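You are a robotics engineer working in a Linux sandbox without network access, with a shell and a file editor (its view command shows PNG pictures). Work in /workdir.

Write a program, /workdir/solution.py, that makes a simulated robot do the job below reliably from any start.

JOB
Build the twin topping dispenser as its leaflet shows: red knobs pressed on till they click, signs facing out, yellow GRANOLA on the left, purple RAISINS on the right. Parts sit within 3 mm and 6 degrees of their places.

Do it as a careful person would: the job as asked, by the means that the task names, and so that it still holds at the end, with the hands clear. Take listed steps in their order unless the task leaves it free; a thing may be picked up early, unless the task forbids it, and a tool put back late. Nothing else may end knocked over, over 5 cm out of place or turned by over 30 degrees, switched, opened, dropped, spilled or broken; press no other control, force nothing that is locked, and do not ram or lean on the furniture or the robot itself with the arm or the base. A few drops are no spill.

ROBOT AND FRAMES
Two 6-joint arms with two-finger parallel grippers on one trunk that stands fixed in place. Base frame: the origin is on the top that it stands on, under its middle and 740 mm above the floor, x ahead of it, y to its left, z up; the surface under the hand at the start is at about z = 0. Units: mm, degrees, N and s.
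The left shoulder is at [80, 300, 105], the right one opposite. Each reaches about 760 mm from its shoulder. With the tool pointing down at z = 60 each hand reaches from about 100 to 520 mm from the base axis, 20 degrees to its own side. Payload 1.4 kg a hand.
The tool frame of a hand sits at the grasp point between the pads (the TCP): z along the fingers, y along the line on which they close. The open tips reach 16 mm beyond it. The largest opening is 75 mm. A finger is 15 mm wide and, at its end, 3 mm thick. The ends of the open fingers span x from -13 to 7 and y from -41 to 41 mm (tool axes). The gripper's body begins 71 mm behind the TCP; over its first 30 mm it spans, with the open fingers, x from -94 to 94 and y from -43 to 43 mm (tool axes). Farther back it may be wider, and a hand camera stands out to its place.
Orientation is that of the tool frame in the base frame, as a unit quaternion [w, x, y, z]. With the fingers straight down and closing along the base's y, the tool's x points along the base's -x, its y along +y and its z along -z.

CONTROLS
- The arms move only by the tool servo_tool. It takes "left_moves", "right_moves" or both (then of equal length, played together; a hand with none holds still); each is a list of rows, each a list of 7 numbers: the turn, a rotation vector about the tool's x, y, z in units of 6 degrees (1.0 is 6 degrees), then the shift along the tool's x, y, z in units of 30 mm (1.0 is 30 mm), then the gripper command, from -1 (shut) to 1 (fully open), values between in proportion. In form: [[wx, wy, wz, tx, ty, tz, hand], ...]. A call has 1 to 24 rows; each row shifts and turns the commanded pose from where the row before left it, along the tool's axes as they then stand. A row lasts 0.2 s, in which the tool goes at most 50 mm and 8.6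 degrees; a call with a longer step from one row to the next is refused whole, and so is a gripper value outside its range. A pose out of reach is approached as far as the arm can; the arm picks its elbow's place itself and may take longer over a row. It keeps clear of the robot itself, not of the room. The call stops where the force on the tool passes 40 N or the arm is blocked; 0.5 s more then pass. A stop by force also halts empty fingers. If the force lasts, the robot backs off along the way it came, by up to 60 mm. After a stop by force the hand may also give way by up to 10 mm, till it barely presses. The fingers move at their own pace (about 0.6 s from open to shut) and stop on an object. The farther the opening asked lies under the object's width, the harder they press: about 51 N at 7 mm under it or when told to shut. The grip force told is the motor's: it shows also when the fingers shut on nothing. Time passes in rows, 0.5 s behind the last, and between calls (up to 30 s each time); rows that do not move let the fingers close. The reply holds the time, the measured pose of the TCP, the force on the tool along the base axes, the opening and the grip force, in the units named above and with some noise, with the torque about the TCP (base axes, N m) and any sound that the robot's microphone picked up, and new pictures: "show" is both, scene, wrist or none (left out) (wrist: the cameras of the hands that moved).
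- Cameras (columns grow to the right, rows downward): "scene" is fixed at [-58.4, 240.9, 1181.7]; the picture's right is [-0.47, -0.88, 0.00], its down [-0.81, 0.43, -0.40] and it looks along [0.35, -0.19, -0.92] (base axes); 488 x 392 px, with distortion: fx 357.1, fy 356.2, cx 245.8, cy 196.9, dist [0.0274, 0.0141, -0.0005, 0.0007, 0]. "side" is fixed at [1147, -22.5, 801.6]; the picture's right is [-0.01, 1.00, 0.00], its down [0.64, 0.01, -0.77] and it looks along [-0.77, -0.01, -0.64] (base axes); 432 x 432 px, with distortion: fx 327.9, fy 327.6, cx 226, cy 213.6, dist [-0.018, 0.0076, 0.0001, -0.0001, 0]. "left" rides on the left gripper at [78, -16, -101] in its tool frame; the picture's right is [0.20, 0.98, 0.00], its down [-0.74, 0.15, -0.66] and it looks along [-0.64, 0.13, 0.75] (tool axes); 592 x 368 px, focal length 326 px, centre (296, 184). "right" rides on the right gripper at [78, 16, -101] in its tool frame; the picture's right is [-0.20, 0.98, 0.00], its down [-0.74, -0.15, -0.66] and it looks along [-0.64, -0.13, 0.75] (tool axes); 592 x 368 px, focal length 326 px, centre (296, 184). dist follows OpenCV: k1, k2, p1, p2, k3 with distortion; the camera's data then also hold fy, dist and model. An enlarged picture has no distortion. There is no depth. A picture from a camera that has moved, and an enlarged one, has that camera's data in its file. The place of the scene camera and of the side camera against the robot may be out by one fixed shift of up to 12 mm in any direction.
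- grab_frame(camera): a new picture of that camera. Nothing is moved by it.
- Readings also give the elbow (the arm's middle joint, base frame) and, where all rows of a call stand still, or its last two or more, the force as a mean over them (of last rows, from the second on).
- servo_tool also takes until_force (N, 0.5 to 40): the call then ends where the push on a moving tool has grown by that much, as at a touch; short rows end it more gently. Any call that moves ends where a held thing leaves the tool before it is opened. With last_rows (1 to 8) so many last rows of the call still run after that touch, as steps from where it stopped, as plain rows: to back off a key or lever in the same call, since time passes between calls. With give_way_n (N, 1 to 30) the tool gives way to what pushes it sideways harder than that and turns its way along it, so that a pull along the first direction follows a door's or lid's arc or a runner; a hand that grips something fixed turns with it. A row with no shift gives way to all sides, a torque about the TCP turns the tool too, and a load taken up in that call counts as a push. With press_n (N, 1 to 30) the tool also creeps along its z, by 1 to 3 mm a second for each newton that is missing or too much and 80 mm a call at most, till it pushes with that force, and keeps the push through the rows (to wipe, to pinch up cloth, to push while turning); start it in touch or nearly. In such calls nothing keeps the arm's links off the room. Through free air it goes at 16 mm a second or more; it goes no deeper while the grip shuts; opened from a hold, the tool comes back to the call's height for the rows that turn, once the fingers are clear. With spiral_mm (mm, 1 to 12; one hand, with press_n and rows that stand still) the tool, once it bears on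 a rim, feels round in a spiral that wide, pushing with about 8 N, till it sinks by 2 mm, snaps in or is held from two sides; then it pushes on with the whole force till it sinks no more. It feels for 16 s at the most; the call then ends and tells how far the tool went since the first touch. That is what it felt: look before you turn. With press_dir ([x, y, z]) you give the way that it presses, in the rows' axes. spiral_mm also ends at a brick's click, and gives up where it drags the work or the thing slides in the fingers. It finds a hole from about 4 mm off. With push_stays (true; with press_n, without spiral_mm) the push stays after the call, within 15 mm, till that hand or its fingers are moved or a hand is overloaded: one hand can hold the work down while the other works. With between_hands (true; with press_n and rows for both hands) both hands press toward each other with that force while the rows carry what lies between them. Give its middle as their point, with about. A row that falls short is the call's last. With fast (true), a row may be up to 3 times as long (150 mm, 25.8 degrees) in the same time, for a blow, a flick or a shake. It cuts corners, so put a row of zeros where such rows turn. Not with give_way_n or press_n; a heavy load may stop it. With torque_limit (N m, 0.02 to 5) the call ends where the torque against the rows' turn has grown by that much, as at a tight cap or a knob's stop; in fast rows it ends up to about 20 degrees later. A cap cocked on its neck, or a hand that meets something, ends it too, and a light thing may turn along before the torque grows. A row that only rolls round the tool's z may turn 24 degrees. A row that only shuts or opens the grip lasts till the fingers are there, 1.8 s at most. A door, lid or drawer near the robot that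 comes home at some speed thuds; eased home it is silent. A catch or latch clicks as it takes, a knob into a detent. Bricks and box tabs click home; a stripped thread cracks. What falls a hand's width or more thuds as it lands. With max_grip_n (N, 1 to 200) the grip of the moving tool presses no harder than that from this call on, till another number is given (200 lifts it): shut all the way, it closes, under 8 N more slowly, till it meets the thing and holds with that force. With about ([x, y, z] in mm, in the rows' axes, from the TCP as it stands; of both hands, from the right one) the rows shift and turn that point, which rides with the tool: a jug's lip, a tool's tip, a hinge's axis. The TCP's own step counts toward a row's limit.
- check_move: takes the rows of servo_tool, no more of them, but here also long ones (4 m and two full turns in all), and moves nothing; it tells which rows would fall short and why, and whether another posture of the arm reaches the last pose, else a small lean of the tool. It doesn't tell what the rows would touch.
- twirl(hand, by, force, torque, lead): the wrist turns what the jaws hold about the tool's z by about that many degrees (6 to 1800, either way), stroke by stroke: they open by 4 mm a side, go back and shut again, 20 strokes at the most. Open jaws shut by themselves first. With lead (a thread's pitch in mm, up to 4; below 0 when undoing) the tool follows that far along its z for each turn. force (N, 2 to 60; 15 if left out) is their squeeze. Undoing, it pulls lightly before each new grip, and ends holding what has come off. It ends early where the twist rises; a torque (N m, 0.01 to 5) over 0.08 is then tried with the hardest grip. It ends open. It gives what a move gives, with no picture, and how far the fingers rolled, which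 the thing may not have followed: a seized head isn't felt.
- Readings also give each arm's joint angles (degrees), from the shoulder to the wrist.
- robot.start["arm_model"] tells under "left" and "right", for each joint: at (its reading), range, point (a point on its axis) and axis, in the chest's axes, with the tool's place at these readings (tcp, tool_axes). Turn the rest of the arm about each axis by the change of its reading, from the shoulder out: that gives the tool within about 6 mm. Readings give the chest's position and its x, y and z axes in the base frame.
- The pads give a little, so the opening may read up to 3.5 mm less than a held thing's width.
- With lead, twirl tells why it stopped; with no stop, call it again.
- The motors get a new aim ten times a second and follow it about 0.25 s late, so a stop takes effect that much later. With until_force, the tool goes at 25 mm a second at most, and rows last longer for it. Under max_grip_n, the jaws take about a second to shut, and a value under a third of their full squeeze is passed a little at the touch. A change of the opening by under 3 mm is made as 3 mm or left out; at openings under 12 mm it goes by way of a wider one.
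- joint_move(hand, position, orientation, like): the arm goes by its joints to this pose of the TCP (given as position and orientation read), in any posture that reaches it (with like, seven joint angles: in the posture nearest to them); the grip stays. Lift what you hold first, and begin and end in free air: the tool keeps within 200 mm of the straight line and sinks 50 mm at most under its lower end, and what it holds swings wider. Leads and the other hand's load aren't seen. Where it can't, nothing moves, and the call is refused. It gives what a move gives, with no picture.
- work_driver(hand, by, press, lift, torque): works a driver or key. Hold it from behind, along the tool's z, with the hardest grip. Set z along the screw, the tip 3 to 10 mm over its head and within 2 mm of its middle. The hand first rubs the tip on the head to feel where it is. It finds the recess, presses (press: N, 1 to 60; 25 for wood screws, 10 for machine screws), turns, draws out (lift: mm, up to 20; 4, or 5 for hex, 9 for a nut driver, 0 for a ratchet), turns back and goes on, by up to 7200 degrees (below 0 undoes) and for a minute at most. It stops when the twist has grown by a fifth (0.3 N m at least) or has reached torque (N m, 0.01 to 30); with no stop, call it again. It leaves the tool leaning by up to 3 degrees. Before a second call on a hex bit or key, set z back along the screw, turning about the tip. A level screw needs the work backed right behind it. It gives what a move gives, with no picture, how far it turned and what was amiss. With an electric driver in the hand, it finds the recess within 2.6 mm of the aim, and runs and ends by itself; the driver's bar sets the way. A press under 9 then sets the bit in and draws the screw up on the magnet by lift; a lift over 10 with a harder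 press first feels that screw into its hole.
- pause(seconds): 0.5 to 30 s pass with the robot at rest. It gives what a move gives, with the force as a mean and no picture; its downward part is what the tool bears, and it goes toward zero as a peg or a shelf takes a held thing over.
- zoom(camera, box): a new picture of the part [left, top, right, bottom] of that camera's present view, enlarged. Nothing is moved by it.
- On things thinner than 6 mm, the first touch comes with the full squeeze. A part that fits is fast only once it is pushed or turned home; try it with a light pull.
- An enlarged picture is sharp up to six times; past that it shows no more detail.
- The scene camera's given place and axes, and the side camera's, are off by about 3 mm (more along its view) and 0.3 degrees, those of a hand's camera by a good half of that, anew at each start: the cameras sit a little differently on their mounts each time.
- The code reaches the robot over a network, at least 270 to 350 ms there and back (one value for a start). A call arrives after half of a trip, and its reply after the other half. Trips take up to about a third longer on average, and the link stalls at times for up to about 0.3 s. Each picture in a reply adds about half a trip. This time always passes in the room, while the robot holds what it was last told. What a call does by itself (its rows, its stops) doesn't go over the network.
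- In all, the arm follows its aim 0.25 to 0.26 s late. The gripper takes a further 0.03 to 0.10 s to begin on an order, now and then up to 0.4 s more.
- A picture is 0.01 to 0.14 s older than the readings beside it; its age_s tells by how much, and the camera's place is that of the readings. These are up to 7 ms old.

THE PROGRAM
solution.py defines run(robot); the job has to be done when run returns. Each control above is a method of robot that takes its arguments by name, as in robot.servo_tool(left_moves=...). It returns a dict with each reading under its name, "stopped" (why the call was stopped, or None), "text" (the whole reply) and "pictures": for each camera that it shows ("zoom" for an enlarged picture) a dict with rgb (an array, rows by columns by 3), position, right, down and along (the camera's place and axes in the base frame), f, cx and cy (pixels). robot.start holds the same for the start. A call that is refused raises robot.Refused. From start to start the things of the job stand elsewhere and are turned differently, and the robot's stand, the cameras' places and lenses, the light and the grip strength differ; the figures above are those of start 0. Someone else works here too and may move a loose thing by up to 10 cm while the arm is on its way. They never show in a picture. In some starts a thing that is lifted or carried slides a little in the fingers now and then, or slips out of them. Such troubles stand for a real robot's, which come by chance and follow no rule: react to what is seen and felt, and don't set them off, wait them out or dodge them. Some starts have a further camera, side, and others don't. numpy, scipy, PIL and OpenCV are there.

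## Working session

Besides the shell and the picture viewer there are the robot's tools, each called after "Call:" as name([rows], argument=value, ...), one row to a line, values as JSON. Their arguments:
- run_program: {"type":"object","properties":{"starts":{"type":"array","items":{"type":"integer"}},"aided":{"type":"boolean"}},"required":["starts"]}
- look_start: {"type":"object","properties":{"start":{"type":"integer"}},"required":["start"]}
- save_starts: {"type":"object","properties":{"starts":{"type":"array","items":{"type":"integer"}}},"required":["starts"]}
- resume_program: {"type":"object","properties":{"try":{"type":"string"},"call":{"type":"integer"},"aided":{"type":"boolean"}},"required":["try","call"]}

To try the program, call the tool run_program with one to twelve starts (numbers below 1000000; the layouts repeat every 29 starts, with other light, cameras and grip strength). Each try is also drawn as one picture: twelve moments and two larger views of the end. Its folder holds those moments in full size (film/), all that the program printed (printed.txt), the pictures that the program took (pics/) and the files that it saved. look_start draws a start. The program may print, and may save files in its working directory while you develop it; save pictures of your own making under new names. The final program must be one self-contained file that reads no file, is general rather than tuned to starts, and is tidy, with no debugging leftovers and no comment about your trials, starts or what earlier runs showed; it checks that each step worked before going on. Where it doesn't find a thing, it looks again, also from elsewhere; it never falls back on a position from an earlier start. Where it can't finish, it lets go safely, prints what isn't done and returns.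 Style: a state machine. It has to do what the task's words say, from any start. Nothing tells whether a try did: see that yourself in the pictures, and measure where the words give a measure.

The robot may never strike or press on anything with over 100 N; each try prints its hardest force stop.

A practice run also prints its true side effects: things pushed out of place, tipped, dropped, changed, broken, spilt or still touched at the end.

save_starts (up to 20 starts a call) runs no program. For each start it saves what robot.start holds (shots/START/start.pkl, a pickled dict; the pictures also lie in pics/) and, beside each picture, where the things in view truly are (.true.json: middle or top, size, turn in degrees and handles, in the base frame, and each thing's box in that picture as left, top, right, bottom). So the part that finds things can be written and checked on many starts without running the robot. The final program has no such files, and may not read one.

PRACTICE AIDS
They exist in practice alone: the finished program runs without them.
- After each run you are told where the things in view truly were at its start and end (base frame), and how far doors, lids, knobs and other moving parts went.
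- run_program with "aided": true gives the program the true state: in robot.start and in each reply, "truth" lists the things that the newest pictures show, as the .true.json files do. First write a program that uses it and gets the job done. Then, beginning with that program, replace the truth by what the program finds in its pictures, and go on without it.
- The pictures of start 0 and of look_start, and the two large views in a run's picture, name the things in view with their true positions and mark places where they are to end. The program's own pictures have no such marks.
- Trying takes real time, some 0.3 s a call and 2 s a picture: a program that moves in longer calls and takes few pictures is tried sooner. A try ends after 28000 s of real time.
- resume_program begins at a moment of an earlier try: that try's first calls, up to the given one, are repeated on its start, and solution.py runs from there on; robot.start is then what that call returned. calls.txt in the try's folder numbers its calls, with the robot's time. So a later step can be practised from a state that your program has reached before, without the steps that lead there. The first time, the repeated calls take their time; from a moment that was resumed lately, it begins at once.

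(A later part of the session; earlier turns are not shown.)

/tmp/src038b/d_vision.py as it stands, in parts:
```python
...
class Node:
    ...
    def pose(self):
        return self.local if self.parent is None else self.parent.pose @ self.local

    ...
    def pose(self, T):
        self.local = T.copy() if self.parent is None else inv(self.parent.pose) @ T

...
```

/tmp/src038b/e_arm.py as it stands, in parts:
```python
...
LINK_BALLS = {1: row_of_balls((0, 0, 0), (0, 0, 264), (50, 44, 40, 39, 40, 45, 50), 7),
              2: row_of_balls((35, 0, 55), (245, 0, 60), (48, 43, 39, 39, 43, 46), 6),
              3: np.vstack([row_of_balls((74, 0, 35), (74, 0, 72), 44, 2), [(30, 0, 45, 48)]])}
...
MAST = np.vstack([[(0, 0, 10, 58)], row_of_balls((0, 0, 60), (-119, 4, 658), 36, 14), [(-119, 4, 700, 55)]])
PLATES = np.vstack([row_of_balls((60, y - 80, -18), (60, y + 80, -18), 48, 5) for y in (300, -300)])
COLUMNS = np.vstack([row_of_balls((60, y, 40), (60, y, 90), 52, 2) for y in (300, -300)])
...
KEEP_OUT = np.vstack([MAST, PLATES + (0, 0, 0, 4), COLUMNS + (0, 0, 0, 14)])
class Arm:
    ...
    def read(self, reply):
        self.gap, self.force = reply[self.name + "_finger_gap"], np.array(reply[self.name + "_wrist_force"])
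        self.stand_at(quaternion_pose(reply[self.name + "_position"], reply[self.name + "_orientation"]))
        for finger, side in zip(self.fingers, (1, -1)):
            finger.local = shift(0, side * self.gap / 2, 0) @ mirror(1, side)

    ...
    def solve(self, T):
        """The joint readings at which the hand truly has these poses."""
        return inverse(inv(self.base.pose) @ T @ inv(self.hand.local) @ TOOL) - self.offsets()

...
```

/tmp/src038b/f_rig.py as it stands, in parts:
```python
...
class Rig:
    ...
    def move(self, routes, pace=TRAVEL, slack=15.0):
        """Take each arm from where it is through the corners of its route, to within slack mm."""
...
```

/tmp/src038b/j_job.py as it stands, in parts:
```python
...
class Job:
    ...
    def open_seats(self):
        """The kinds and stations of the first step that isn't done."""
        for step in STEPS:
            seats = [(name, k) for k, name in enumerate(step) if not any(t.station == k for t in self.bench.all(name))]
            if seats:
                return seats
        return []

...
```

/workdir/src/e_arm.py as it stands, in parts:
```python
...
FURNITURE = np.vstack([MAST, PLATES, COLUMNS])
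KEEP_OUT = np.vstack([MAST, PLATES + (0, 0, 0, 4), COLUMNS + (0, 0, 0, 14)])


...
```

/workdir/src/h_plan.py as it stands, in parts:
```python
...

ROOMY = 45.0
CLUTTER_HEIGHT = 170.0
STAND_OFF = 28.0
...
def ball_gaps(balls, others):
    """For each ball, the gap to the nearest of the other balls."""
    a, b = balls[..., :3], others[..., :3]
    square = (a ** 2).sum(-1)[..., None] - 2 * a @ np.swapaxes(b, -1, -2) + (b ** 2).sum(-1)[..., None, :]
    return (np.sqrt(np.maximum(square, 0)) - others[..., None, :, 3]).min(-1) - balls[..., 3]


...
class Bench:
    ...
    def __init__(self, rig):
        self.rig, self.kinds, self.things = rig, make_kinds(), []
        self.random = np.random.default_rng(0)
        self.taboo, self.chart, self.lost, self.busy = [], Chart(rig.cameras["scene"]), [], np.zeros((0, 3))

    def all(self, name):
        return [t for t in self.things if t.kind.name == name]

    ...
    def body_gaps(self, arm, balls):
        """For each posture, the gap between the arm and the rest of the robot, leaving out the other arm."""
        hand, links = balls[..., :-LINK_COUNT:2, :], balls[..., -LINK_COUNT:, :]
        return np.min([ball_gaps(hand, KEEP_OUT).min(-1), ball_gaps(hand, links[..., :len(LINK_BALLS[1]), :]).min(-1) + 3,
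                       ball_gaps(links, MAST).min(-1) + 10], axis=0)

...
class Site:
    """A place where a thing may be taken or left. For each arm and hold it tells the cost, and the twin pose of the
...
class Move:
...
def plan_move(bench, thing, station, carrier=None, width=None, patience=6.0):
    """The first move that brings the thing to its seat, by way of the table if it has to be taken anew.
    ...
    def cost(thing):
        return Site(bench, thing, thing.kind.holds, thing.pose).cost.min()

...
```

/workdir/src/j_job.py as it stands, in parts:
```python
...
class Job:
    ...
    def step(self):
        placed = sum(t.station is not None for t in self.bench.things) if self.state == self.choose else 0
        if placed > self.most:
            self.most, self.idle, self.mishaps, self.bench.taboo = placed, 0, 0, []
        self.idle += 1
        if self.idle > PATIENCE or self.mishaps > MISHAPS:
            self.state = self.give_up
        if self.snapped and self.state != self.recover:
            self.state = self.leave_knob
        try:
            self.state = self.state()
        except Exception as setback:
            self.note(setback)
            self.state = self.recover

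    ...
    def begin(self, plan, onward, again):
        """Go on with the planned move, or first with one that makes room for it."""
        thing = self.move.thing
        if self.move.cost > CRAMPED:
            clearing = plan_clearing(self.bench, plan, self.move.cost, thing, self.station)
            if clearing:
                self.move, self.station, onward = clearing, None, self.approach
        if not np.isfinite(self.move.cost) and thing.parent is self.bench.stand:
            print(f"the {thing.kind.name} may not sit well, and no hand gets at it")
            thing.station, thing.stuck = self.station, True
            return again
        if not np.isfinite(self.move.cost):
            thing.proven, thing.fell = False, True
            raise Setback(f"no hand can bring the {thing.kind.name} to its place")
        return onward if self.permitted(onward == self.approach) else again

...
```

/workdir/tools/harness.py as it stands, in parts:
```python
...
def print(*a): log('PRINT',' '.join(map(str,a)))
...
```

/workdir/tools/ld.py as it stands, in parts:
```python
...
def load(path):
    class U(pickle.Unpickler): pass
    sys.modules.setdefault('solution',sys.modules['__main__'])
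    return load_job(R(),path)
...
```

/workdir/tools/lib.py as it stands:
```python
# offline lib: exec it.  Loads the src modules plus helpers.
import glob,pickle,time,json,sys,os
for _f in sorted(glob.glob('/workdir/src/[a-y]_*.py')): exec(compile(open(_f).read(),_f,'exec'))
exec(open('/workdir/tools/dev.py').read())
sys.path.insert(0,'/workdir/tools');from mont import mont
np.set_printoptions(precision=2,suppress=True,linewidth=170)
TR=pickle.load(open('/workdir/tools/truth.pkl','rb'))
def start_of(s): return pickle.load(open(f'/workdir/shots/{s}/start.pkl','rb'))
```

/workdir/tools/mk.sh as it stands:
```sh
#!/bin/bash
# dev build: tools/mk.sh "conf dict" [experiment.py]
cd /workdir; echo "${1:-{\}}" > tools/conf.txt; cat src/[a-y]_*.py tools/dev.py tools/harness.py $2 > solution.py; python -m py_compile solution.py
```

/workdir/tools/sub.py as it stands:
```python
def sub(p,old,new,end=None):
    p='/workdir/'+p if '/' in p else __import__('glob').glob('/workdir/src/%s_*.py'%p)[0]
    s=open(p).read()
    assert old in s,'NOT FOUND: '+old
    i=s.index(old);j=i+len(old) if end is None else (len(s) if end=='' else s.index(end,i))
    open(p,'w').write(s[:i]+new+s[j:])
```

```bash
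cd /workdir && python - <<'E'
exec(open('/workdir/tools/sub.py').read())
sub('h','''        return np.min([ball_gaps(hand, KEEP_OUT).min(-1), ball_gaps(hand, links[..., :len(LINK_BALLS[1]), :]).min(-1) + 3,
''','''        keep_out = np.vstack([MAST, PLATES + (0, 0, 0, 4), COLUMNS + (0, 0, 0, BERTH - self.daring)])
        return np.min([ball_gaps(hand, keep_out).min(-1),
                       ball_gaps(hand, links[..., :len(LINK_BALLS[1]), :]).min(-1) + 3 + self.daring / 2,
''')
sub('h','ROOMY = 45.0\n','ROOMY, BERTH = 45.0, 14.0\n')
sub('h','''self.random = np.random.default_rng(0)
''','''self.random, self.daring = np.random.default_rng(0), 0.0
''')
sub('e','''KEEP_OUT = np.vstack([MAST, PLATES + (0, 0, 0, 4), COLUMNS + (0, 0, 0, 14)])
''','')
E
grep -n "KEEP_OUT" src/*.py tools/harness.py tools/dev.py; grep -n "def load_job" -A28 tools/harness.py; cat tools/ld.py
```

```text
141:def load_job(robot,path):
142-    if not _KF: _KF.extend((make_kinds(),finger_shape()))
143-    K,F=_KF;ch=[]
144-    class U(pickle.Unpickler):
145-        def persistent_load(s,i):
146-            if i=='robot': return robot
147-            if i=='N': return None
148-            if i[0]=='H': ch.append(i[1:]);return None
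149-            return K[i[1:]] if i[0]=='K' else globals()[i[1:]] if i[0]=='C' else K[i[1:]].shape if i[1:] else F
150-    job,n=U(open(path,'rb')).load();job.state=getattr(job,job.state) if job.state else None;_T[1]=n
151-    for k,v in dict(tugs=0,weight=0,presses=0,misreads=0,hold=None,mishaps=0,fumbles=0,blind_spots=[],reviews=0,snaps=np.inf).items(): job.__dict__.setdefault(k,v)
152-    job.rig.__dict__.setdefault('snaps',0);job.sight.views=[];job.sight.overview=None;job.sight.__dict__.setdefault('phantoms',[])
153-    for t in job.bench.things+job.bench.lost: t.__dict__.setdefault('proven',True);t.__dict__.setdefault('votes',0);t.__dict__.setdefault('handled',True);t.__dict__.setdefault('looks',t.kind.looks);t.__dict__.setdefault('fell',False);t.__dict__.setdefault('tumbled',False);t.__dict__.setdefault('stuck',False);t.__dict__.setdefault('unread',t.kind.name in SIGNS)
154-    for a in job.rig.arms.values(): a.__dict__.setdefault('adrift',False)
155-    if not isinstance(job.bench.chart,Chart): job.bench.chart=Chart(job.rig.cameras['scene'])
156-    if ch:
157-        z=np.load(ch[0]);c=job.bench.chart
158-        if 'cells' in z: c.cells=z['cells'];_chart[:]=c.cells,ch[0]
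159-        else:
160-            v=View(dict(rgb=np.zeros((8,8,3),np.uint8),f=float(z['f']),cx=z['c'][0]+.5,cy=z['c'][1]+.5),job.rig.cameras['scene'])
161-            grid=np.dstack([np.moveaxis(np.indices(c.SIZE),0,-1)*c.CELL+c.LOW,np.zeros(c.SIZE)]);c.cells=cv2.remap(np.uint8(np.where(z['d']>0,1,2)),np.float32(v.project(grid)[0]),None,cv2.INTER_NEAREST,borderValue=2)
162-            for a in job.rig.arms.values(): a.trim=np.zeros(6)
163-        c.measure()
164-    return job
165-def _reduce(self,protocol): return _new,(type(self),),self.__dict__
166-def _new(c): return c.__new__(c)
167-def report(job):
168-    b=job.bench
169-    if not b.all('stand'): return
# offline: exec it; load(path) gives a job from a pickle with current sources
exec(open('/workdir/tools/lib.py').read())
_src=open('/workdir/tools/harness.py').read()
exec(_src[_src.index('def save_job'):_src.index('def run(')].replace("_T[1]=n","pass"))
import io
class R:
    class Refused(Exception): pass
def load(path):
    class U(pickle.Unpickler): pass
    sys.modules.setdefault('solution',sys.modules['__main__'])
    return load_job(R(),path)
def log(*a): print(*a)
def load_look(run,n):
    job=load(f'/workdir/runs/{run}/look{int(n):03d}.pkl');data,suspect=job.looked
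    views=[View(dict(rgb=cv2.imdecode(j,1),f=f,cx=c[0],cy=c[1]),job.rig.cameras[name],job.rig.blockers(name)) for name,j,f,c in data]
    return job,views,suspect
```

```bash
cd /workdir && python - <<'E'
exec(open('/workdir/tools/sub.py').read())
sub('tools/harness.py',"    for a in job.rig.arms.values(): a.__dict__.setdefault('adrift',False)\n","    for a in job.rig.arms.values(): a.__dict__.setdefault('adrift',False)\n    job.bench.__dict__.setdefault('daring',0)\n")
E
cat > /tmp/r2.py <<'E'
exec(open('/workdir/tools/ld.py').read())
job=load('/workdir/runs/038_start52/job524.pkl');b=job.bench
k=[t for t in b.all('knob') if t.station is None][0];print(k.pose[:3,3],job.open_seats(),len(b.taboo))
for d in (0,4,8,12):
    b.daring=d;s=Site(b,k,k.kind.holds,k.pose)
    m=plan_move(b,k,job.open_seats()[0][1])
    q=m.arm.solve(k.pose@m.hold)
    print(d,np.isfinite(s.cost).sum(1),s.cost.min(1),m.cost,m.arm.name,q.round(),m.target.station,(k.pose@m.hold)[:3,2].round(2))
E
python /tmp/r2.py
```

```text
[ 138.94 -299.38    0.01] [('knob', 1)] 0
0 [0 0] [inf inf] inf left [-84.  nan  nan  nan   2. 174.] 1 [ 0. -0.  1.]
4 [0 0] [inf inf] inf left [-84.  nan  nan  nan   2. 174.] 1 [ 0. -0.  1.]
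8 [0 4] [ inf 2.31] 2.6471023026704614 right [-18.   8. 136.  67.   8.  10.] 1 [-0.52  0.28 -0.81]
12 [0 5] [ inf 0.35] 0.6885969985175819 right [-18.   8. 136.  67.   8.  10.] 1 [-0.52  0.28 -0.81]
```

```bash
cd /workdir && python - <<'E'
exec(open('/workdir/tools/sub.py').read())
sub('j','''        if not np.isfinite(self.move.cost) and thing.parent is self.bench.stand:
''','''        if not np.isfinite(self.move.cost) and self.bench.daring < BERTH - 4:
            self.bench.daring += 4
            return again
        if not np.isfinite(self.move.cost) and thing.parent is self.bench.stand:
''')
sub('j','''            self.most, self.idle, self.mishaps, self.bench.taboo = placed, 0, 0, []
''','''            self.most, self.idle, self.mishaps = placed, 0, 0
            self.bench.taboo, self.bench.daring = [], 0
''')
sub('j','''        """Go on with the planned move, or first with one that makes room for it."""''','''        """Go on with the planned move, or first with one that makes room for it. If there is none, the hands are let
        come nearer to the arms' own columns."""''')
E
(SH=-18,0 python tools/fake.py "[4,23,2,12]" > /tmp/f1.txt 2>&1 & SH=-18,0 python tools/fake.py "[16,18,19]" > /tmp/f2.txt 2>&1; wait); cat /tmp/f1.txt /tmp/f2.txt
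```

```text
4 rows 957 [263, 77, 2, 0] pa215 ch151 ho181 wh196 kn209 ho361 gr278 ra278 co272
4 t858 cpu121 panR2 RpanR10 panR3 chuR2 RchuR6 chuR2 houR0 houR2 wheR1 RwheR5 wheR1 knoL2 RknoR4 knoR0 hopR2 RhopR6 hopR0 RgraR10 graR2 RraiR10 raiR2 covR0
23 rows 769 [236, 57, 0, 0] pa151 ch163 ho147 wh179 kn220 ho189 ra289 gr329 co267
23 t781 cpu56 panL1 RpanR6 panR0 chuR2 chuL2 houR0 houL0 wheR1 wheL2 knoR0 knoL0 hopL1 RhopR6 hopR1 raiL2 graR2 covL0 covR0
2 rows 946 [316, 100, 25, 20] pa174 ch590 ho177 wh169 kn197 ho341 gr322 ra277 co271
2 t860 cpu109 RpanR9 panR2 RpanL9 panR3 chuR2 houR0 wheR2 wheR3 knoR0 RknoR4 knoR0 hopL1 RhopR5 hopR0 graR4 RraiR10 raiR2 covL0 covR0
12 rows 893 [278, 58, 0, 0] pa142 ch193 ho161 wh210 kn214 ho236 ra290 gr321 co272
12 t842 cpu83 RpanR5 panR0 RpanL7 panL1 chuR2 chuL2 houR0 houL1 wheR1 knoR0 RknoL4 knoR0 hopL2 hopR1 raiL3 RgraL10 graR2 covR0 covL0
16 rows 956 [263, 53, 0, 0] pa260 ch136 ho164 wh181 kn224 ho221 ra236 gr330 co294
16 t941 cpu106 RpanR5 panR0 RpanL9 panL4 chuL2 RchuL6 chuL2 houL0 houR1 wheR1 knoR0 knoR1 RhopR5 hopL0 RhopL7 hopR0 raiR2 RgraR10 graR2 covL0 covR0
18 rows 824 [261, 72, 0, 0] pa150 ch154 ho150 wh164 kn284 ho236 gr286 ra323 co271
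18 t845 cpu65 panL1 RpanR8 panR2 chuL2 chuR2 houR0 houL1 wheR1 wheR2 knoR1 knoL1 hopR2 RhopR6 hopR1 graL2 RraiR11 raiL2 covR0 covL0
19 rows 889 [297, 73, 7, 0] pa183 ch235 ho158 wh162 kn202 ho230 gr278 ra371 co377
19 t814 cpu134 panR6 PpanR0 RpanR9 panR3 chuR2 houR1 wheR1 RknoL4 knoR0 RknoR4 knoR0 hopR0 hopR2 RgraR11 graR2 RraiR11 raiR3 covR0
```

```bash
cd /workdir
cp -r src /tmp/src040 && tools/mk.sh "dict(tmax=2600)"
```

```text
(no output)
```

Call:
run_program(starts=[81,74,62,86,65,67,72,77], aided=true)

```text
start 81: the program ran to its end; ended at 1670 s after 1122 calls; force stops 0; side effects: none; picture: runs/040_start81/film.png
truly, at the start (base frame, mm): dispenser stand middle [333.0, -34.0, 54.0], turned -90.0 degrees; catch pan middle [211.0, 325.0, 11.0], turned 78.0 degrees; black chute middle [145.0, 115.0, 19.0], turned 134.0 degrees; wheel housing middle [365.0, 207.0, 20.0], turned -165.0 degrees; paddle wheel middle [471.0, 55.0, 21.0], turned -80.0 degrees; clear hopper middle [468.0, 318.0, 53.0], turned 8.0 degrees; granola sign middle [457.0, -62.0, 22.0], turned -94.0 degrees; hopper cover middle [481.0, 174.0, 16.0], turned -82.0 degrees; catch pan middle [233.0, -475.0, 11.0], turned 15.0 degrees; black chute middle [167.0, -36.0, 19.0], turned 40.0 degrees; wheel housing middle [257.0, -324.0, 20.0], turned -139.0 degrees; paddle wheel middle [493.0, -143.0, 21.0], turned -87.0 degrees; clear hopper middle [613.0, -446.0, 53.0], turned 13.0 degrees; raisins sign middle [509.0, -65.0, 22.0], turned -94.0 degrees; hopper cover middle [426.0, -250.0, 16.0], turned -88.0 degrees; red knob middle [245.0, 209.0, 15.0], turned 99.0 degrees
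truly, at the end (base frame, mm): dispenser stand middle [334.0, -34.0, 54.0], turned -90.0 degrees; catch pan middle [307.0, -99.0, 21.0], turned -91.0 degrees; black chute middle [334.0, 32.0, 76.0], turned 149.0 degrees; wheel housing middle [335.0, 32.0, 115.0], turned -90.0 degrees; paddle wheel middle [324.0, 32.0, 127.0], turned -90.0 degrees; clear hopper middle [331.0, 32.0, 180.0], turned -89.0 degrees; granola sign middle [285.0, 31.0, 213.0], turned -90.0 degrees; hopper cover middle [335.0, 32.0, 241.0], turned -90.0 degrees; catch pan middle [307.0, 32.0, 21.0], turned -90.0 degrees; black chute middle [333.0, -101.0, 76.0], turned 26.0 degrees; wheel housing middle [333.0, -101.0, 115.0], turned -90.0 degrees; paddle wheel middle [323.0, -102.0, 127.0], turned -90.0 degrees; clear hopper middle [329.0, -101.0, 180.0], turned -90.0 degrees; raisins sign middle [283.0, -102.0, 213.0], turned -90.0 degrees; hopper cover middle [333.0, -101.0, 241.0], turned -90.0 degrees; red knob middle [281.0, 32.0, 127.0], turned 90.0 degrees
placed 16 cpu 219 calls 1122

start 74: the program ran to its end; ended at 2085 s after 1251 calls; force stops 0; side effects: none; picture: runs/040_start74/film.png
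truly, at the start (base frame, mm): dispenser stand middle [209.0, 49.0, 54.0], turned 4.0 degrees; catch pan middle [389.0, 369.0, 11.0], turned -143.0 degrees; black chute middle [153.0, 296.0, 19.0], turned -178.0 degrees; wheel housing middle [445.0, 119.0, 20.0], turned -83.0 degrees; paddle wheel middle [490.0, -16.0, 21.0], turned -95.0 degrees; clear hopper middle [630.0, 354.0, 53.0], turned -51.0 degrees; granola sign middle [329.0, -102.0, 22.0], turned -110.0 degrees; hopper cover middle [459.0, 216.0, 16.0], turned -91.0 degrees; catch pan middle [306.0, -481.0, 11.0], turned -5.0 degrees; black chute middle [146.0, -146.0, 19.0], turned 166.0 degrees; wheel housing middle [207.0, -353.0, 20.0], turned 139.0 degrees; paddle wheel middle [482.0, -107.0, 21.0], turned -101.0 degrees; clear hopper middle [505.0, -491.0, 53.0], turned 28.0 degrees; raisins sign middle [378.0, -120.0, 22.0], turned -110.0 degrees; hopper cover middle [423.0, -271.0, 16.0], turned -99.0 degrees; red knob middle [209.0, 212.0, 15.0], turned 104.0 degrees
truly, at the end (base frame, mm): dispenser stand middle [209.0, 50.0, 54.0], turned 4.0 degrees; catch pan middle [278.0, 28.0, 21.0], turned 4.0 degrees; black chute middle [275.0, 55.0, 76.0], turned -68.0 degrees; wheel housing middle [143.0, 45.0, 115.0], turned -176.0 degrees; paddle wheel middle [275.0, 44.0, 127.0], turned 4.0 degrees; clear hopper middle [274.0, 50.0, 180.0], turned 5.0 degrees; granola sign middle [148.0, -5.0, 213.0], turned 4.0 degrees; hopper cover middle [274.0, 55.0, 241.0], turned -86.0 degrees; catch pan middle [145.0, 18.0, 21.0], turned 4.0 degrees; black chute middle [143.0, 47.0, 76.0], turned 142.0 degrees; wheel housing middle [275.0, 54.0, 115.0], turned -175.0 degrees; paddle wheel middle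 [144.0, 35.0, 127.0], turned 4.0 degrees; clear hopper middle [144.0, 42.0, 180.0], turned 4.0 degrees; raisins sign middle [278.0, 3.0, 213.0], turned 5.0 degrees; hopper cover middle [143.0, 47.0, 241.0], turned 4.0 degrees; red knob middle [147.0, -8.0, 127.0], turned 4.0 degrees
placed 16 cpu 288 calls 1251

start 62: the program ran to its end; ended at 1627 s after 997 calls; force stops 0; side effects: none; picture: runs/040_start62/film.png
truly, at the start (base frame, mm): dispenser stand middle [342.0, -323.0, 54.0], turned -94.0 degrees; catch pan middle [302.0, 66.0, 11.0], turned -61.0 degrees; black chute middle [165.0, -281.0, 19.0], turned -13.0 degrees; wheel housing middle [234.0, -97.0, 20.0], turned -37.0 degrees; paddle wheel middle [492.0, -212.0, 21.0], turned -89.0 degrees; clear hopper middle [534.0, 55.0, 53.0], turned 99.0 degrees; granola sign middle [460.0, -287.0, 22.0], turned -91.0 degrees; hopper cover middle [401.0, -105.0, 16.0], turned -167.0 degrees; catch pan middle [378.0, -700.0, 11.0], turned 115.0 degrees; black chute middle [213.0, -588.0, 19.0], turned 161.0 degrees; wheel housing middle [337.0, -534.0, 20.0], turned -154.0 degrees; paddle wheel middle [485.0, -410.0, 21.0], turned -90.0 degrees; clear hopper middle [591.0, -628.0, 53.0], turned -178.0 degrees; raisins sign middle [512.0, -288.0, 22.0], turned -91.0 degrees; hopper cover middle [493.0, -509.0, 16.0], turned -178.0 degrees; red knob middle [43.0, -140.0, 15.0], turned -47.0 degrees
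truly, at the end (base frame, mm): dispenser stand middle [342.0, -323.0, 54.0], turned -94.0 degrees; catch pan middle [310.0, -388.0, 21.0], turned -94.0 degrees; black chute middle [338.0, -388.0, 76.0], turned -14.0 degrees; wheel housing middle [337.0, -390.0, 115.0], turned -94.0 degrees; paddle wheel middle [328.0, -390.0, 127.0], turned -94.0 degrees; clear hopper middle [341.0, -256.0, 180.0], turned -93.0 degrees; granola sign middle [295.0, -252.0, 213.0], turned -94.0 degrees; hopper cover middle [337.0, -390.0, 241.0], turned 177.0 degrees; catch pan middle [319.0, -255.0, 21.0], turned -93.0 degrees; black chute middle [346.0, -256.0, 76.0], turned -139.0 degrees; wheel housing middle [345.0, -256.0, 115.0], turned -94.0 degrees; paddle wheel middle [335.0, -255.0, 127.0], turned -94.0 degrees; clear hopper middle [333.0, -390.0, 180.0], turned -93.0 degrees; raisins sign middle [286.0, -387.0, 213.0], turned -94.0 degrees; hopper cover middle [345.0, -257.0, 241.0], turned 177.0 degrees; red knob middle [285.0, -387.0, 127.0], turned -94.0 degrees
placed 16 cpu 244 calls 997

start 86: the program ran to its end; ended at 1611 s after 1005 calls; force stops 0; side effects: none; picture: runs/040_start86/film.png
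truly, at the start (base frame, mm): dispenser stand middle [311.0, -64.0, 54.0], turned -91.0 degrees; catch pan middle [331.0, 307.0, 11.0], turned 94.0 degrees; black chute middle [158.0, 177.0, 19.0], turned -81.0 degrees; wheel housing middle [372.0, 187.0, 20.0], turned 27.0 degrees; paddle wheel middle [463.0, 102.0, 21.0], turned -81.0 degrees; clear hopper middle [646.0, 263.0, 53.0], turned 161.0 degrees; granola sign middle [441.0, -46.0, 22.0], turned -90.0 degrees; hopper cover middle [497.0, 290.0, 16.0], turned -130.0 degrees; catch pan middle [167.0, -427.0, 11.0], turned -54.0 degrees; black chute middle [333.0, -318.0, 19.0], turned 163.0 degrees; wheel housing middle [150.0, -56.0, 20.0], turned -107.0 degrees; paddle wheel middle [459.0, -131.0, 21.0], turned -92.0 degrees; clear hopper middle [478.0, -500.0, 53.0], turned 15.0 degrees; raisins sign middle [493.0, -45.0, 22.0], turned -90.0 degrees; hopper cover middle [485.0, -265.0, 16.0], turned -90.0 degrees; red knob middle [176.0, 87.0, 15.0], turned 175.0 degrees
truly, at the end (base frame, mm): dispenser stand middle [312.0, -64.0, 54.0], turned -91.0 degrees; catch pan middle [286.0, 3.0, 21.0], turned -91.0 degrees; black chute middle [312.0, 2.0, 76.0], turned -156.0 degrees; wheel housing middle [312.0, 3.0, 115.0], turned 89.0 degrees; paddle wheel middle [299.0, -129.0, 127.0], turned -92.0 degrees; clear hopper middle [309.0, 2.0, 180.0], turned -91.0 degrees; granola sign middle [262.0, 5.0, 213.0], turned -91.0 degrees; hopper cover middle [312.0, 2.0, 241.0], turned 179.0 degrees; catch pan middle [283.0, -129.0, 21.0], turned -91.0 degrees; black chute middle [310.0, -131.0, 76.0], turned -108.0 degrees; wheel housing middle [310.0, -130.0, 115.0], turned 88.0 degrees; paddle wheel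 middle [301.0, 3.0, 127.0], turned -91.0 degrees; clear hopper middle [306.0, -131.0, 180.0], turned -92.0 degrees; raisins sign middle [260.0, -128.0, 213.0], turned -93.0 degrees; hopper cover middle [311.0, -131.0, 241.0], turned -92.0 degrees; red knob middle [259.0, 4.0, 127.0], turned -91.0 degrees
placed 16 cpu 217 calls 1005

start 65: the program ran to its end; ended at 1437 s after 960 calls; force stops 0; side effects: none; picture: runs/040_start65/film.png
truly, at the start (base frame, mm): dispenser stand middle [267.0, -58.0, 54.0], turned -83.0 degrees; catch pan middle [256.0, 312.0, 11.0], turned -17.0 degrees; black chute middle [144.0, 128.0, 19.0], turned 179.0 degrees; wheel housing middle [33.0, 122.0, 20.0], turned 98.0 degrees; paddle wheel middle [450.0, 14.0, 21.0], turned -109.0 degrees; clear hopper middle [517.0, 269.0, 53.0], turned -74.0 degrees; granola sign middle [403.0, -77.0, 22.0], turned -95.0 degrees; hopper cover middle [334.0, 157.0, 16.0], turned -90.0 degrees; catch pan middle [358.0, -515.0, 11.0], turned -90.0 degrees; black chute middle [2.0, -167.0, 19.0], turned 93.0 degrees; wheel housing middle [203.0, -276.0, 20.0], turned 152.0 degrees; paddle wheel middle [447.0, -166.0, 21.0], turned -91.0 degrees; clear hopper middle [550.0, -401.0, 53.0], turned -112.0 degrees; raisins sign middle [455.0, -82.0, 22.0], turned -95.0 degrees; hopper cover middle [448.0, -260.0, 16.0], turned -90.0 degrees; red knob middle [66.0, -74.0, 15.0], turned 25.0 degrees
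truly, at the end (base frame, mm): dispenser stand middle [267.0, -58.0, 54.0], turned -83.0 degrees; catch pan middle [233.0, 5.0, 21.0], turned -83.0 degrees; black chute middle [260.0, 7.0, 76.0], turned 111.0 degrees; wheel housing middle [259.0, 8.0, 115.0], turned -83.0 degrees; paddle wheel middle [248.0, 7.0, 127.0], turned -83.0 degrees; clear hopper middle [255.0, 7.0, 180.0], turned -84.0 degrees; granola sign middle [209.0, 2.0, 213.0], turned 96.0 degrees; hopper cover middle [259.0, 7.0, 241.0], turned -174.0 degrees; catch pan middle [248.0, -126.0, 21.0], turned -83.0 degrees; black chute middle [275.0, -123.0, 76.0], turned -170.0 degrees; wheel housing middle [274.0, -124.0, 115.0], turned 96.0 degrees; paddle wheel middle [263.0, -125.0, 127.0], turned -84.0 degrees; clear hopper middle [271.0, -124.0, 180.0], turned -83.0 degrees; raisins sign middle [225.0, -129.0, 213.0], turned -84.0 degrees; hopper cover middle [275.0, -125.0, 242.0], turned -83.0 degrees; red knob middle [221.0, -130.0, 126.0], turned -84.0 degrees
placed 16 cpu 154 calls 960

start 67: the program ran to its end; ended at 2055 s after 988 calls; force stops 0; side effects: none; picture: runs/040_start67/film.png
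truly, at the start (base frame, mm): dispenser stand middle [306.0, -353.0, 54.0], turned 87.0 degrees; catch pan middle [308.0, 55.0, 11.0], turned -82.0 degrees; black chute middle [228.0, -145.0, 19.0], turned 49.0 degrees; wheel housing middle [82.0, -109.0, 20.0], turned -75.0 degrees; paddle wheel middle [452.0, -210.0, 21.0], turned -84.0 degrees; clear hopper middle [594.0, 32.0, 53.0], turned -83.0 degrees; granola sign middle [426.0, -292.0, 22.0], turned -93.0 degrees; hopper cover middle [463.0, -107.0, 16.0], turned 0.0 degrees; catch pan middle [216.0, -752.0, 11.0], turned 170.0 degrees; black chute middle [116.0, -592.0, 19.0], turned 178.0 degrees; wheel housing middle [158.0, -370.0, 20.0], turned -105.0 degrees; paddle wheel middle [456.0, -456.0, 21.0], turned -72.0 degrees; clear hopper middle [607.0, -664.0, 53.0], turned -126.0 degrees; raisins sign middle [478.0, -295.0, 22.0], turned -93.0 degrees; hopper cover middle [399.0, -581.0, 16.0], turned -112.0 degrees; red knob middle [255.0, -41.0, 15.0], turned -81.0 degrees
truly, at the end (base frame, mm): dispenser stand middle [306.0, -353.0, 54.0], turned 87.0 degrees; catch pan middle [337.0, -287.0, 21.0], turned 87.0 degrees; black chute middle [302.0, -418.0, 76.0], turned 17.0 degrees; wheel housing middle [303.0, -419.0, 115.0], turned 87.0 degrees; paddle wheel middle [320.0, -287.0, 127.0], turned 87.0 degrees; clear hopper middle [217.0, -99.0, 53.0], turned 149.0 degrees; granola sign middle [426.0, -292.0, 22.0], turned -93.0 degrees; hopper cover middle [463.0, -107.0, 16.0], turned 0.0 degrees; catch pan middle [329.0, -420.0, 21.0], turned 86.0 degrees; black chute middle [309.0, -286.0, 76.0], turned -108.0 degrees; wheel housing middle [309.0, -287.0, 115.0], turned -93.0 degrees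; paddle wheel middle [312.0, -419.0, 127.0], turned 87.0 degrees; clear hopper middle [607.0, -664.0, 53.0], turned -126.0 degrees; raisins sign middle [478.0, -295.0, 22.0], turned -93.0 degrees; hopper cover middle [399.0, -581.0, 16.0], turned -112.0 degrees; red knob middle [355.0, -421.0, 127.0], turned -92.0 degrees
placed 10 cpu 560 calls 988

start 72: the program ran to its end; ended at 1830 s after 1169 calls; force stops 0; side effects: none; picture: runs/040_start72/film.png
truly, at the start (base frame, mm): dispenser stand middle [327.0, 225.0, 54.0], turned 93.0 degrees; catch pan middle [346.0, 552.0, 11.0], turned 132.0 degrees; black chute middle [171.0, 151.0, 19.0], turned 25.0 degrees; wheel housing middle [92.0, 443.0, 20.0], turned 143.0 degrees; paddle wheel middle [479.0, 279.0, 21.0], turned -86.0 degrees; clear hopper middle [536.0, 532.0, 53.0], turned 144.0 degrees; granola sign middle [458.0, 191.0, 22.0], turned -111.0 degrees; hopper cover middle [483.0, 389.0, 16.0], turned -97.0 degrees; catch pan middle [317.0, -262.0, 11.0], turned -2.0 degrees; black chute middle [102.0, 55.0, 19.0], turned 4.0 degrees; wheel housing middle [200.0, -94.0, 20.0], turned -5.0 degrees; paddle wheel middle [480.0, 49.0, 21.0], turned -73.0 degrees; clear hopper middle [491.0, -225.0, 53.0], turned 2.0 degrees; raisins sign middle [506.0, 173.0, 22.0], turned -111.0 degrees; hopper cover middle [483.0, -68.0, 16.0], turned -113.0 degrees; red knob middle [194.0, 387.0, 15.0], turned -4.0 degrees
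truly, at the end (base frame, mm): dispenser stand middle [327.0, 225.0, 54.0], turned 93.0 degrees; catch pan middle [357.0, 161.0, 21.0], turned 93.0 degrees; black chute middle [330.0, 160.0, 76.0], turned 43.0 degrees; wheel housing middle [330.0, 159.0, 115.0], turned 93.0 degrees; paddle wheel middle [340.0, 159.0, 127.0], turned 93.0 degrees; clear hopper middle [327.0, 290.0, 180.0], turned 93.0 degrees; granola sign middle [380.0, 162.0, 213.0], turned 93.0 degrees; hopper cover middle [330.0, 159.0, 241.0], turned -87.0 degrees; catch pan middle [350.0, 292.0, 21.0], turned 93.0 degrees; black chute middle [323.0, 292.0, 76.0], turned 81.0 degrees; wheel housing middle [324.0, 290.0, 115.0], turned 93.0 degrees; paddle wheel middle [335.0, 290.0, 127.0], turned 93.0 degrees; clear hopper middle [333.0, 160.0, 180.0], turned 93.0 degrees; raisins sign middle [373.0, 291.0, 213.0], turned 92.0 degrees; hopper cover middle [322.0, 290.0, 241.0], turned -88.0 degrees; red knob middle [383.0, 161.0, 127.0], turned -87.0 degrees
placed 16 cpu 308 calls 1169

start 77: the program ran to its end; ended at 1546 s after 935 calls; force stops 0; side effects: none; picture: runs/040_start77/film.png
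truly, at the start (base frame, mm): dispenser stand middle [325.0, -310.0, 54.0], turned -90.0 degrees; catch pan middle [328.0, -84.0, 11.0], turned 167.0 degrees; black chute middle [302.0, 85.0, 19.0], turned -20.0 degrees; wheel housing middle [53.0, -107.0, 20.0], turned -168.0 degrees; paddle wheel middle [492.0, -203.0, 21.0], turned -101.0 degrees; clear hopper middle [522.0, 61.0, 53.0], turned -48.0 degrees; granola sign middle [448.0, -327.0, 22.0], turned -86.0 degrees; hopper cover middle [485.0, -105.0, 16.0], turned -90.0 degrees; catch pan middle [135.0, -474.0, 11.0], turned 74.0 degrees; black chute middle [117.0, -592.0, 19.0], turned 78.0 degrees; wheel housing middle [153.0, -269.0, 20.0], turned 97.0 degrees; paddle wheel middle [472.0, -457.0, 21.0], turned -77.0 degrees; clear hopper middle [563.0, -631.0, 53.0], turned 168.0 degrees; raisins sign middle [500.0, -324.0, 22.0], turned -86.0 degrees; hopper cover middle [350.0, -600.0, 16.0], turned 74.0 degrees; red knob middle [130.0, -23.0, 15.0], turned -156.0 degrees
truly, at the end (base frame, mm): dispenser stand middle [325.0, -310.0, 54.0], turned -90.0 degrees; catch pan middle [298.0, -244.0, 21.0], turned -91.0 degrees; black chute middle [324.0, -375.0, 76.0], turned -96.0 degrees; wheel housing middle [324.0, -245.0, 115.0], turned 90.0 degrees; paddle wheel middle [315.0, -378.0, 127.0], turned -90.0 degrees; clear hopper middle [321.0, -245.0, 180.0], turned -89.0 degrees; granola sign middle [274.0, -246.0, 213.0], turned -90.0 degrees; hopper cover middle [324.0, -245.0, 241.0], turned -89.0 degrees; catch pan middle [298.0, -376.0, 21.0], turned -90.0 degrees; black chute middle [324.0, -245.0, 76.0], turned 154.0 degrees; wheel housing middle [324.0, -377.0, 115.0], turned 90.0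 degrees; paddle wheel middle [314.0, -245.0, 127.0], turned -90.0 degrees; clear hopper middle [321.0, -377.0, 180.0], turned -90.0 degrees; raisins sign middle [274.0, -376.0, 213.0], turned -91.0 degrees; hopper cover middle [325.0, -376.0, 241.0], turned 90.0 degrees; red knob middle [272.0, -245.0, 127.0], turned 91.0 degrees
placed 16 cpu 250 calls 935
```

```bash
cd /workdir
for s in 81 74 62 86 65 67 72 77; do echo "== $s"; grep "PRINT\|PHANTOM\|FORGET\|HEARD\|STOP\|CRASH\|TIMEUP\|FOLLOW\|LETTER" runs/040_start$s/log.txt | grep -v "PRINT [a-z]* [01]: \[" | cut -c1-170 | head -40; done; cat tools/fn.sh
```

```text
== 81
 102.0 c40 PRINT confirm: the knob isn't where it was
 102.0 c40   FORGET knob [ 143.5 -302.1   14.5]
 982.1 c645 HEARD heard: snap
1094.4 c724 HEARD heard: snap
1186.2 c778 PRINT grasp: the right arm is held back
1209.3 c793   FORGET leaflet [656.0 -74.5 129.9]
1336.2 c868   LETTER (np.float64(-1.0), np.float32(14.112595)) yaw -95 true -94.0
1345.9 c874   LETTER (np.float64(-1.0), np.float32(16.675951)) yaw -95 true -94.0
1616.7 c1097 PRINT the hopper may not sit well, and no hand gets at it
== 74
 289.8 c120 PRINT approach: the left arm is held back
 328.3 c138 PRINT approach: the left arm is held back
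 642.2 c313 PRINT grasp: the move stopped: out of reach
1157.2 c637 HEARD heard: snap
1470.5 c849 HEARD heard: snap
1779.2 c1023   LETTER (np.float64(-1.0), np.float32(16.894562)) yaw -110 true -110.0
1782.3 c1026   LETTER (np.float64(-1.0), np.float32(17.311491)) yaw -110 true -110.0
== 62
   9.3 c11   ADD raisins [ 537.7 -283.9   22.0] 0.95 PHANTOM?
 144.8 c61 PRINT approach: the pan isn't where it was
 144.8 c61   FORGET pan [323.8  78.7  10.7]
 903.2 c533 HEARD heard: snap
1040.5 c619 HEARD heard: snap
1159.8 c688   FOLLOW 0.26>0.26 [0.0 0.0]
1165.7 c692   FOLLOW 0.29>0.29 [0.0 0.0]
1238.8 c737   LETTER (np.float64(-1.0), None) yaw -91 true -91.0
1245.0 c742   LETTER (np.float64(-1.0), None) yaw -91 true -91.0
1250.5 c747   LETTER (np.float64(-1.0), None) yaw -91 true -91.0
1256.4 c752   LETTER (np.float64(-1.0), None) yaw -91 true -91.0
1256.4 c752 PRINT the granola sign can't be read; its face toward the robot is taken for the front
1261.6 c757   LETTER (np.float64(1.0), np.float32(19.374693)) yaw 89 true -91.0
== 86
 315.3 c161 PRINT confirm: the housing isn't where it was
 315.3 c161   FORGET housing [148.0 -60.8  20.1]
 961.6 c588 HEARD heard: snap
1060.0 c659 HEARD heard: snap
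1264.2 c768   FOLLOW 0.31>0.31 [0.0 0.0]
1271.2 c773   FOLLOW 0.24>0.24 [0.0 0.0]
1323.0 c804   LETTER (np.float64(1.0), np.float32(0.5487926)) yaw -90 true -90.0
1331.9 c810   LETTER (np.float64(-1.0), np.float32(16.475313)) yaw -90 true -90.0
== 65
 403.2 c228 PRINT grasp: the move stopped: out of reach
 812.8 c526 HEARD heard: snap
 933.9 c602 HEARD heard: snap
1083.8 c708   LETTER (np.float64(1.0), None) yaw 86 true -95.0
1088.5 c713   LETTER (np.float64(1.0), None) yaw 86 true -95.0
1094.0 c718   LETTER (np.float64(1.0), None) yaw 86 true -95.0
1094.0 c722   LETTER (np.float64(1.0), np.float32(1.4076456)) yaw 86 true -95.0
1102.4 c725   LETTER (np.float64(1.0), np.float32(20.220854)) yaw 86 true -95.0
== 67
 207.1 c91 PRINT approach: the pan isn't where it was
 207.1 c91   FORGET pan [178.9  49.6  10.7]
 368.4 c182 PRINT choose: no hand can bring the pan to its place
 411.3 c199 PRINT choose: no hand can bring the pan to its place
 453.4 c214 PRINT choose: no hand can bring the pan to its place
 493.8 c229 PRINT choose: no hand can bring the pan to its place
1126.9 c608 HEARD heard: snap
1321.3 c732 HEARD heard: snap
1395.2 c763   FOLLOW 0.14>0.14 [0.0 0.0]
1395.2 c763 PRINT set_down: the stand isn't where it was
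1395.2 c763   FORGET stand [ 287.2 -355.8   54.1]
1438.5 c783   FOLLOW 0.16>0.16 [0.0 0.0]
1438.5 c783 PRINT set_down: the stand isn't where it was
1438.5 c783   FORGET stand [ 287.4 -355.5   54.0]
1474.2 c802   FOLLOW 0.15>0.15 [0.0 0.0]
1474.2 c802 PRINT set_down: the stand isn't where it was
1474.2 c802   FORGET stand [ 287.4 -355.5   54.0]
1501.7 c816   FORGET hopper [ 199.8 -100.3   57.5]
1867.8 c923 PRINT search: no stand is to be seen
1888.5 c936   ADD stand [ 284.2 -408.6   54.0] 0.73 PHANTOM?
1904.0 c940   FOLLOW 0.21>0.21 [0.0 0.0]
1938.8 c942   FOLLOW 0.27>0.27 [0.0 0.0]
1951.5 c946   FOLLOW 0.06>0.17 [ 3.5 14.0]
1955.5 c948   FOLLOW 0.10>0.10 [0.0 0.0]
1955.5 c948 PRINT confirm: the stand isn't where it was
1955.5 c948   FORGET stand [ 287.7 -408.9   54.0]
2044.0 c986 PRINT not done: hopper, hopper and the steps that follow
== 72
 129.2 c56 PRINT TURNED pan [ 321.5 -273.1   10.7] [  0.0 -21.5]
1067.9 c663 HEARD heard: snap
1244.7 c772 HEARD heard: snap
1266.8 c790 PRINT approach: the hopper isn't where it was
1266.8 c790   FORGET hopper [537.0 524.3  53.1]
1431.0 c890   LETTER (np.float64(-1.0), np.float32(4.57786)) yaw -111 true -111.0
1439.3 c895   LETTER (np.float64(1.0), np.float32(18.534887)) yaw 69 true -111.0
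1587.2 c984   FOLLOW 0.30>0.30 [0.0 0.0]
== 77
  78.3 c33 PRINT TURNED wheel [ 459.5 -451.8   20.4] [ 0.0 -6.7]
 859.2 c481 HEARD heard: snap
 996.0 c575 HEARD heard: snap
1139.3 c669   LETTER (np.float64(-1.0), None) yaw -86 true -86.0
1145.5 c674   LETTER (np.float64(1.0), None) yaw -87 true -86.0
1150.5 c679   LETTER (np.float64(-1.0), None) yaw -87 true -86.0
1157.8 c684   LETTER (np.float64(-1.0), None) yaw -86 true -86.0
1157.8 c684 PRINT the granola sign can't be read; its face toward the robot is taken for the front
1163.8 c687   LETTER (np.float64(-1.0), np.float32(13.18233)) yaw -86 true -86.0
1413.8 c859 PRINT approach: the cover isn't where it was
1413.8 c859   FORGET cover [ 468.3 -102.9   15.4]
L () 
{ 
    grep -v "END" runs/$1/log.txt | awk -v a=$2 -v b=$3 '$1>=a && $1<=b' | grep -v "${4:-  mv }" | cut -c1-${5:-150} | sed 's/  */ /g'
}
```

```bash
cd /workdir && grep -n "def lettering" -A45 src/i_sight.py; grep -n "LETTER" tools/harness.py tools/dev.py; ls runs/040_start65 | head -30
```

```text
223:    def lettering(self, camera, sign):
224-        """Which face of a sign a camera has before it (-1 front, 1 back), and how many times streakier than its plain
225-        top its middle is. That is None if the face doesn't show well."""
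226-        line = unit(apply(inv(sign.pose), self.rig.cameras[camera].pose[:3, 3]) - sign.shape.middle)
227-        face = np.sign(line[1])
228-        points = apply(sign.pose, np.array([(x, 2.2 * face, z) for z in range(14, 32) for x in np.arange(-18, 18, 0.25)]))
229-        view = self.rig.view(camera, apply(sign.pose, 1.5 * sign.shape.hull - 0.5 * sign.shape.middle))
230-        if view is None or abs(line[1]) < 0.4 or len(unhidden(view, points[::6], self.hiders(sign))) < 0.9 * len(points[::6]):
231-            return face, None
232-        pixels = np.float32(view.project(points)[0]).reshape(18, -1, 2)
233-        rows = cv2.remap(view.levels(), pixels, None, cv2.INTER_LINEAR, borderMode=cv2.BORDER_REPLICATE).mean(2)
234-        streaks = (ndimage.gaussian_filter1d(rows, 1.5) - ndimage.gaussian_filter1d(rows, 7)).std(1)
235-        return face, np.sort(streaks[:8])[-3] / (np.median(streaks[11:]) + 0.5)
236-
237-    def doubts(self, thing):
238-        """The frame in which a thing may have moved, by how much it usually has, and by how much at worst."""
239-        if thing.parent is None:
240-            return shift(thing.pose[:3, 3]), ON_TABLE, SHIFTED
241-        if thing.carried:
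242-            return thing.parent.pose @ shift(PAD), IN_HAND, SLID
243-        return shift(thing.middle), SEATED, ASKEW
244-
245-    def unsettle(self, thing):
246-        about, usual, _ = self.doubts(thing)
247-        self.belief.doubt(thing, usual, about=about)
248-
249-    def follow_stand(self, fit):
250-        """A push may have slid the stand. Gives the fit, or a new one with the stand where it is found nearby."""
251-        for stand in self.bench.all("stand"):
252-            if fit.seen[stand] > 60 and fit.support[stand] < 0.33:
253-                fit.undo()
254-                trials = [self.trial(fit.views[k:] + fit.views[:k], stand.kind, stand.pose, SHIFTED, shift(stand.pose[:3, 3]), stand)
255-                          for k in range(len(fit.views))]
256-                node, trial = max(trials, key=lambda pair: pair[1].support[pair[0]])
257-                if trial.support[node] > fit.support[stand] + 0.12:
258-                    stand.pose = node.pose
259-                    self.unsettle(stand)
260-                return self.fit(fit.views)
261-        return fit
262-
263-    def study(self, views, suspect=None):
264-        """Fit all things to the views. Gives the fit and, if the suspect rather seems to have been shifted, the
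265-        change that this takes."""
266-        fit, change = self.follow_stand(self.fit(views)), None
267-        if suspect is not None:
268-            about, _, worst = self.doubts(suspect)
tools/harness.py:122:    log('  LETTER',str(r),'yaw %.0f true %s'%(yaw_of(sign.pose),t and t['yaw']));return r
calls.txt
chart242.npz
chart37.npz
film
film.png
job105.pkl
job116.pkl
job130.pkl
job138.pkl
job142.pkl
job146.pkl
job152.pkl
job157.pkl
job162.pkl
job176.pkl
job182.pkl
job186.pkl
job208.pkl
job210.pkl
job215.pkl
job242.pkl
job244.pkl
job246.pkl
job251.pkl
job253.pkl
job255.pkl
job273.pkl
job278.pkl
job281.pkl
job285.pkl
```

```bash
cd /workdir && . tools/fn.sh; L 040_start65 1075 1104 | head -60; ls runs/040_start65/pics | awk -F_ '$1>=700 && $1<=726' | grep png; sed -n 112,124p tools/harness.py
```

```text
1076.6 c700 == inspect hopper left st 0 cost 0.7 w 4 [ 0.0 0.0 34.0] [0.0 0.0 0.0] cpu 105
1076.6 c703 look122 le+ri+sc 1.5s d [-0.2 0.1 0.0 0.7 -0.6 0.1] *2437/0.41 sta 300/0.50 whe 36/0.08 rac 131/0.22 hou 29/0.32 hou 108/0.33 cov 54
1076.6 c703 proof hop 2437/0.41
1076.6 c703 PRINT hopper 0: [-0.2 0.1 -0.0 0.6 -0.5 0.2] TRUE [ 0. -0.1 -0.6] yaw 0 tilt 0
1076.6 c703 == choose cpu 107
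1076.6 c703 == read_signs cpu 107
1083.8 c705 look123 ri 0.3s d [-0.0 0.0 0.0 0.0 0.0 -0.0] *0/0.00 sta 208/0.57 whe 27/0.33
1083.8 c707 look124 ri+le+sc 0.7s d [ 0.0 -0.0 0.0 0.0 0.2 -0.0] *123/0.53 sta 304/0.57 whe 164/0.31 rac 515/0.22
1083.8 c708 LETTER (np.float64(1.0), None) yaw 86 true -95.0
1083.8 c708 == choose cpu 108
1083.8 c708 == read_signs cpu 108
1088.5 c710 look125 ri 0.2s d [-0.0 0.0 0.0 -0.0 -0.0 -0.0] *5/0.70 sta 137/0.53 whe 35/0.25
1088.5 c712 look126 ri+le+sc 0.6s d [ 0.0 0.0 0.1 -0.0 -0.0 -0.0] *129/0.56 sta 232/0.54 whe 172/0.30 rac 535/0.23
1088.5 c713 LETTER (np.float64(1.0), None) yaw 86 true -95.0
1088.5 c713 == choose cpu 109
1088.5 c713 == read_signs cpu 109
1094.0 c715 look127 ri 0.2s d [-0.0 0.0 -0.0 -0.0 -0.0 0.0] *0/0.00 sta 274/0.52
1094.0 c717 look128 ri+le+sc 0.7s d [ 0.0 -0.0 0.0 -0.0 -0.0 -0.0] *123/0.58 sta 368/0.52 whe 141/0.30 rac 509/0.23
1094.0 c718 LETTER (np.float64(1.0), None) yaw 86 true -95.0
1094.0 c718 == choose cpu 111
1094.0 c718 == read_signs cpu 111
1094.0 c719 look129 le 0.3s d [-0.0 -0.0 -0.0 0.0 -0.0 -0.0] *16/0.51 sta 54/0.22 whe 36/0.07 rac 67/0.08 hou 29/0.33 hou 31/0.34 cov 54/0.26 hop 3
1094.0 c721 look130 le+ri+sc 0.7s d [-0.0 -0.0 -0.0 0.0 -0.0 -0.0] *52/0.70 sta 320/0.48 whe 173/0.26 rac 281/0.35 cov 65/0.36 hop 1095/0.36
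1094.0 c722 LETTER (np.float64(1.0), np.float32(1.4076456)) yaw 86 true -95.0
1094.0 c722 == choose cpu 112
1094.0 c722 == read_signs cpu 112
1102.4 c724 look131 ri 0.2s d [-0.0 0.0 -0.1 -0.0 0.1 -0.0] *29/0.56 
1102.4 c725 LETTER (np.float64(1.0), np.float32(20.220854)) yaw 86 true -95.0
1102.4 c725 == choose cpu 112
700_zoom.png
701_zoom.png
707_left.png
708_zoom.png
711_left.png
712_zoom.png
713_zoom.png
719_left.png
720_zoom.png
721_zoom.png
726_left.png
    w,p=_rate(s,*a);_worth[p.tobytes()]=w
    if len(a)>4: log('  RATE',a[1].name,'%.2f'%w)
    return w,p
Sight.rate=_rate2
_forget=Sight.forget
def _forget2(s,t): log('  FORGET',t.kind.name,t.middle);_forget(s,t)
Sight.forget=_forget2
_letter=Sight.lettering
def _letter2(s,view,sign):
    r=_letter(s,view,sign);t=true_of(sign)
    log('  LETTER',str(r),'yaw %.0f true %s'%(yaw_of(sign.pose),t and t['yaw']));return r
Sight.lettering=_letter2
def save_job(job,path):
```

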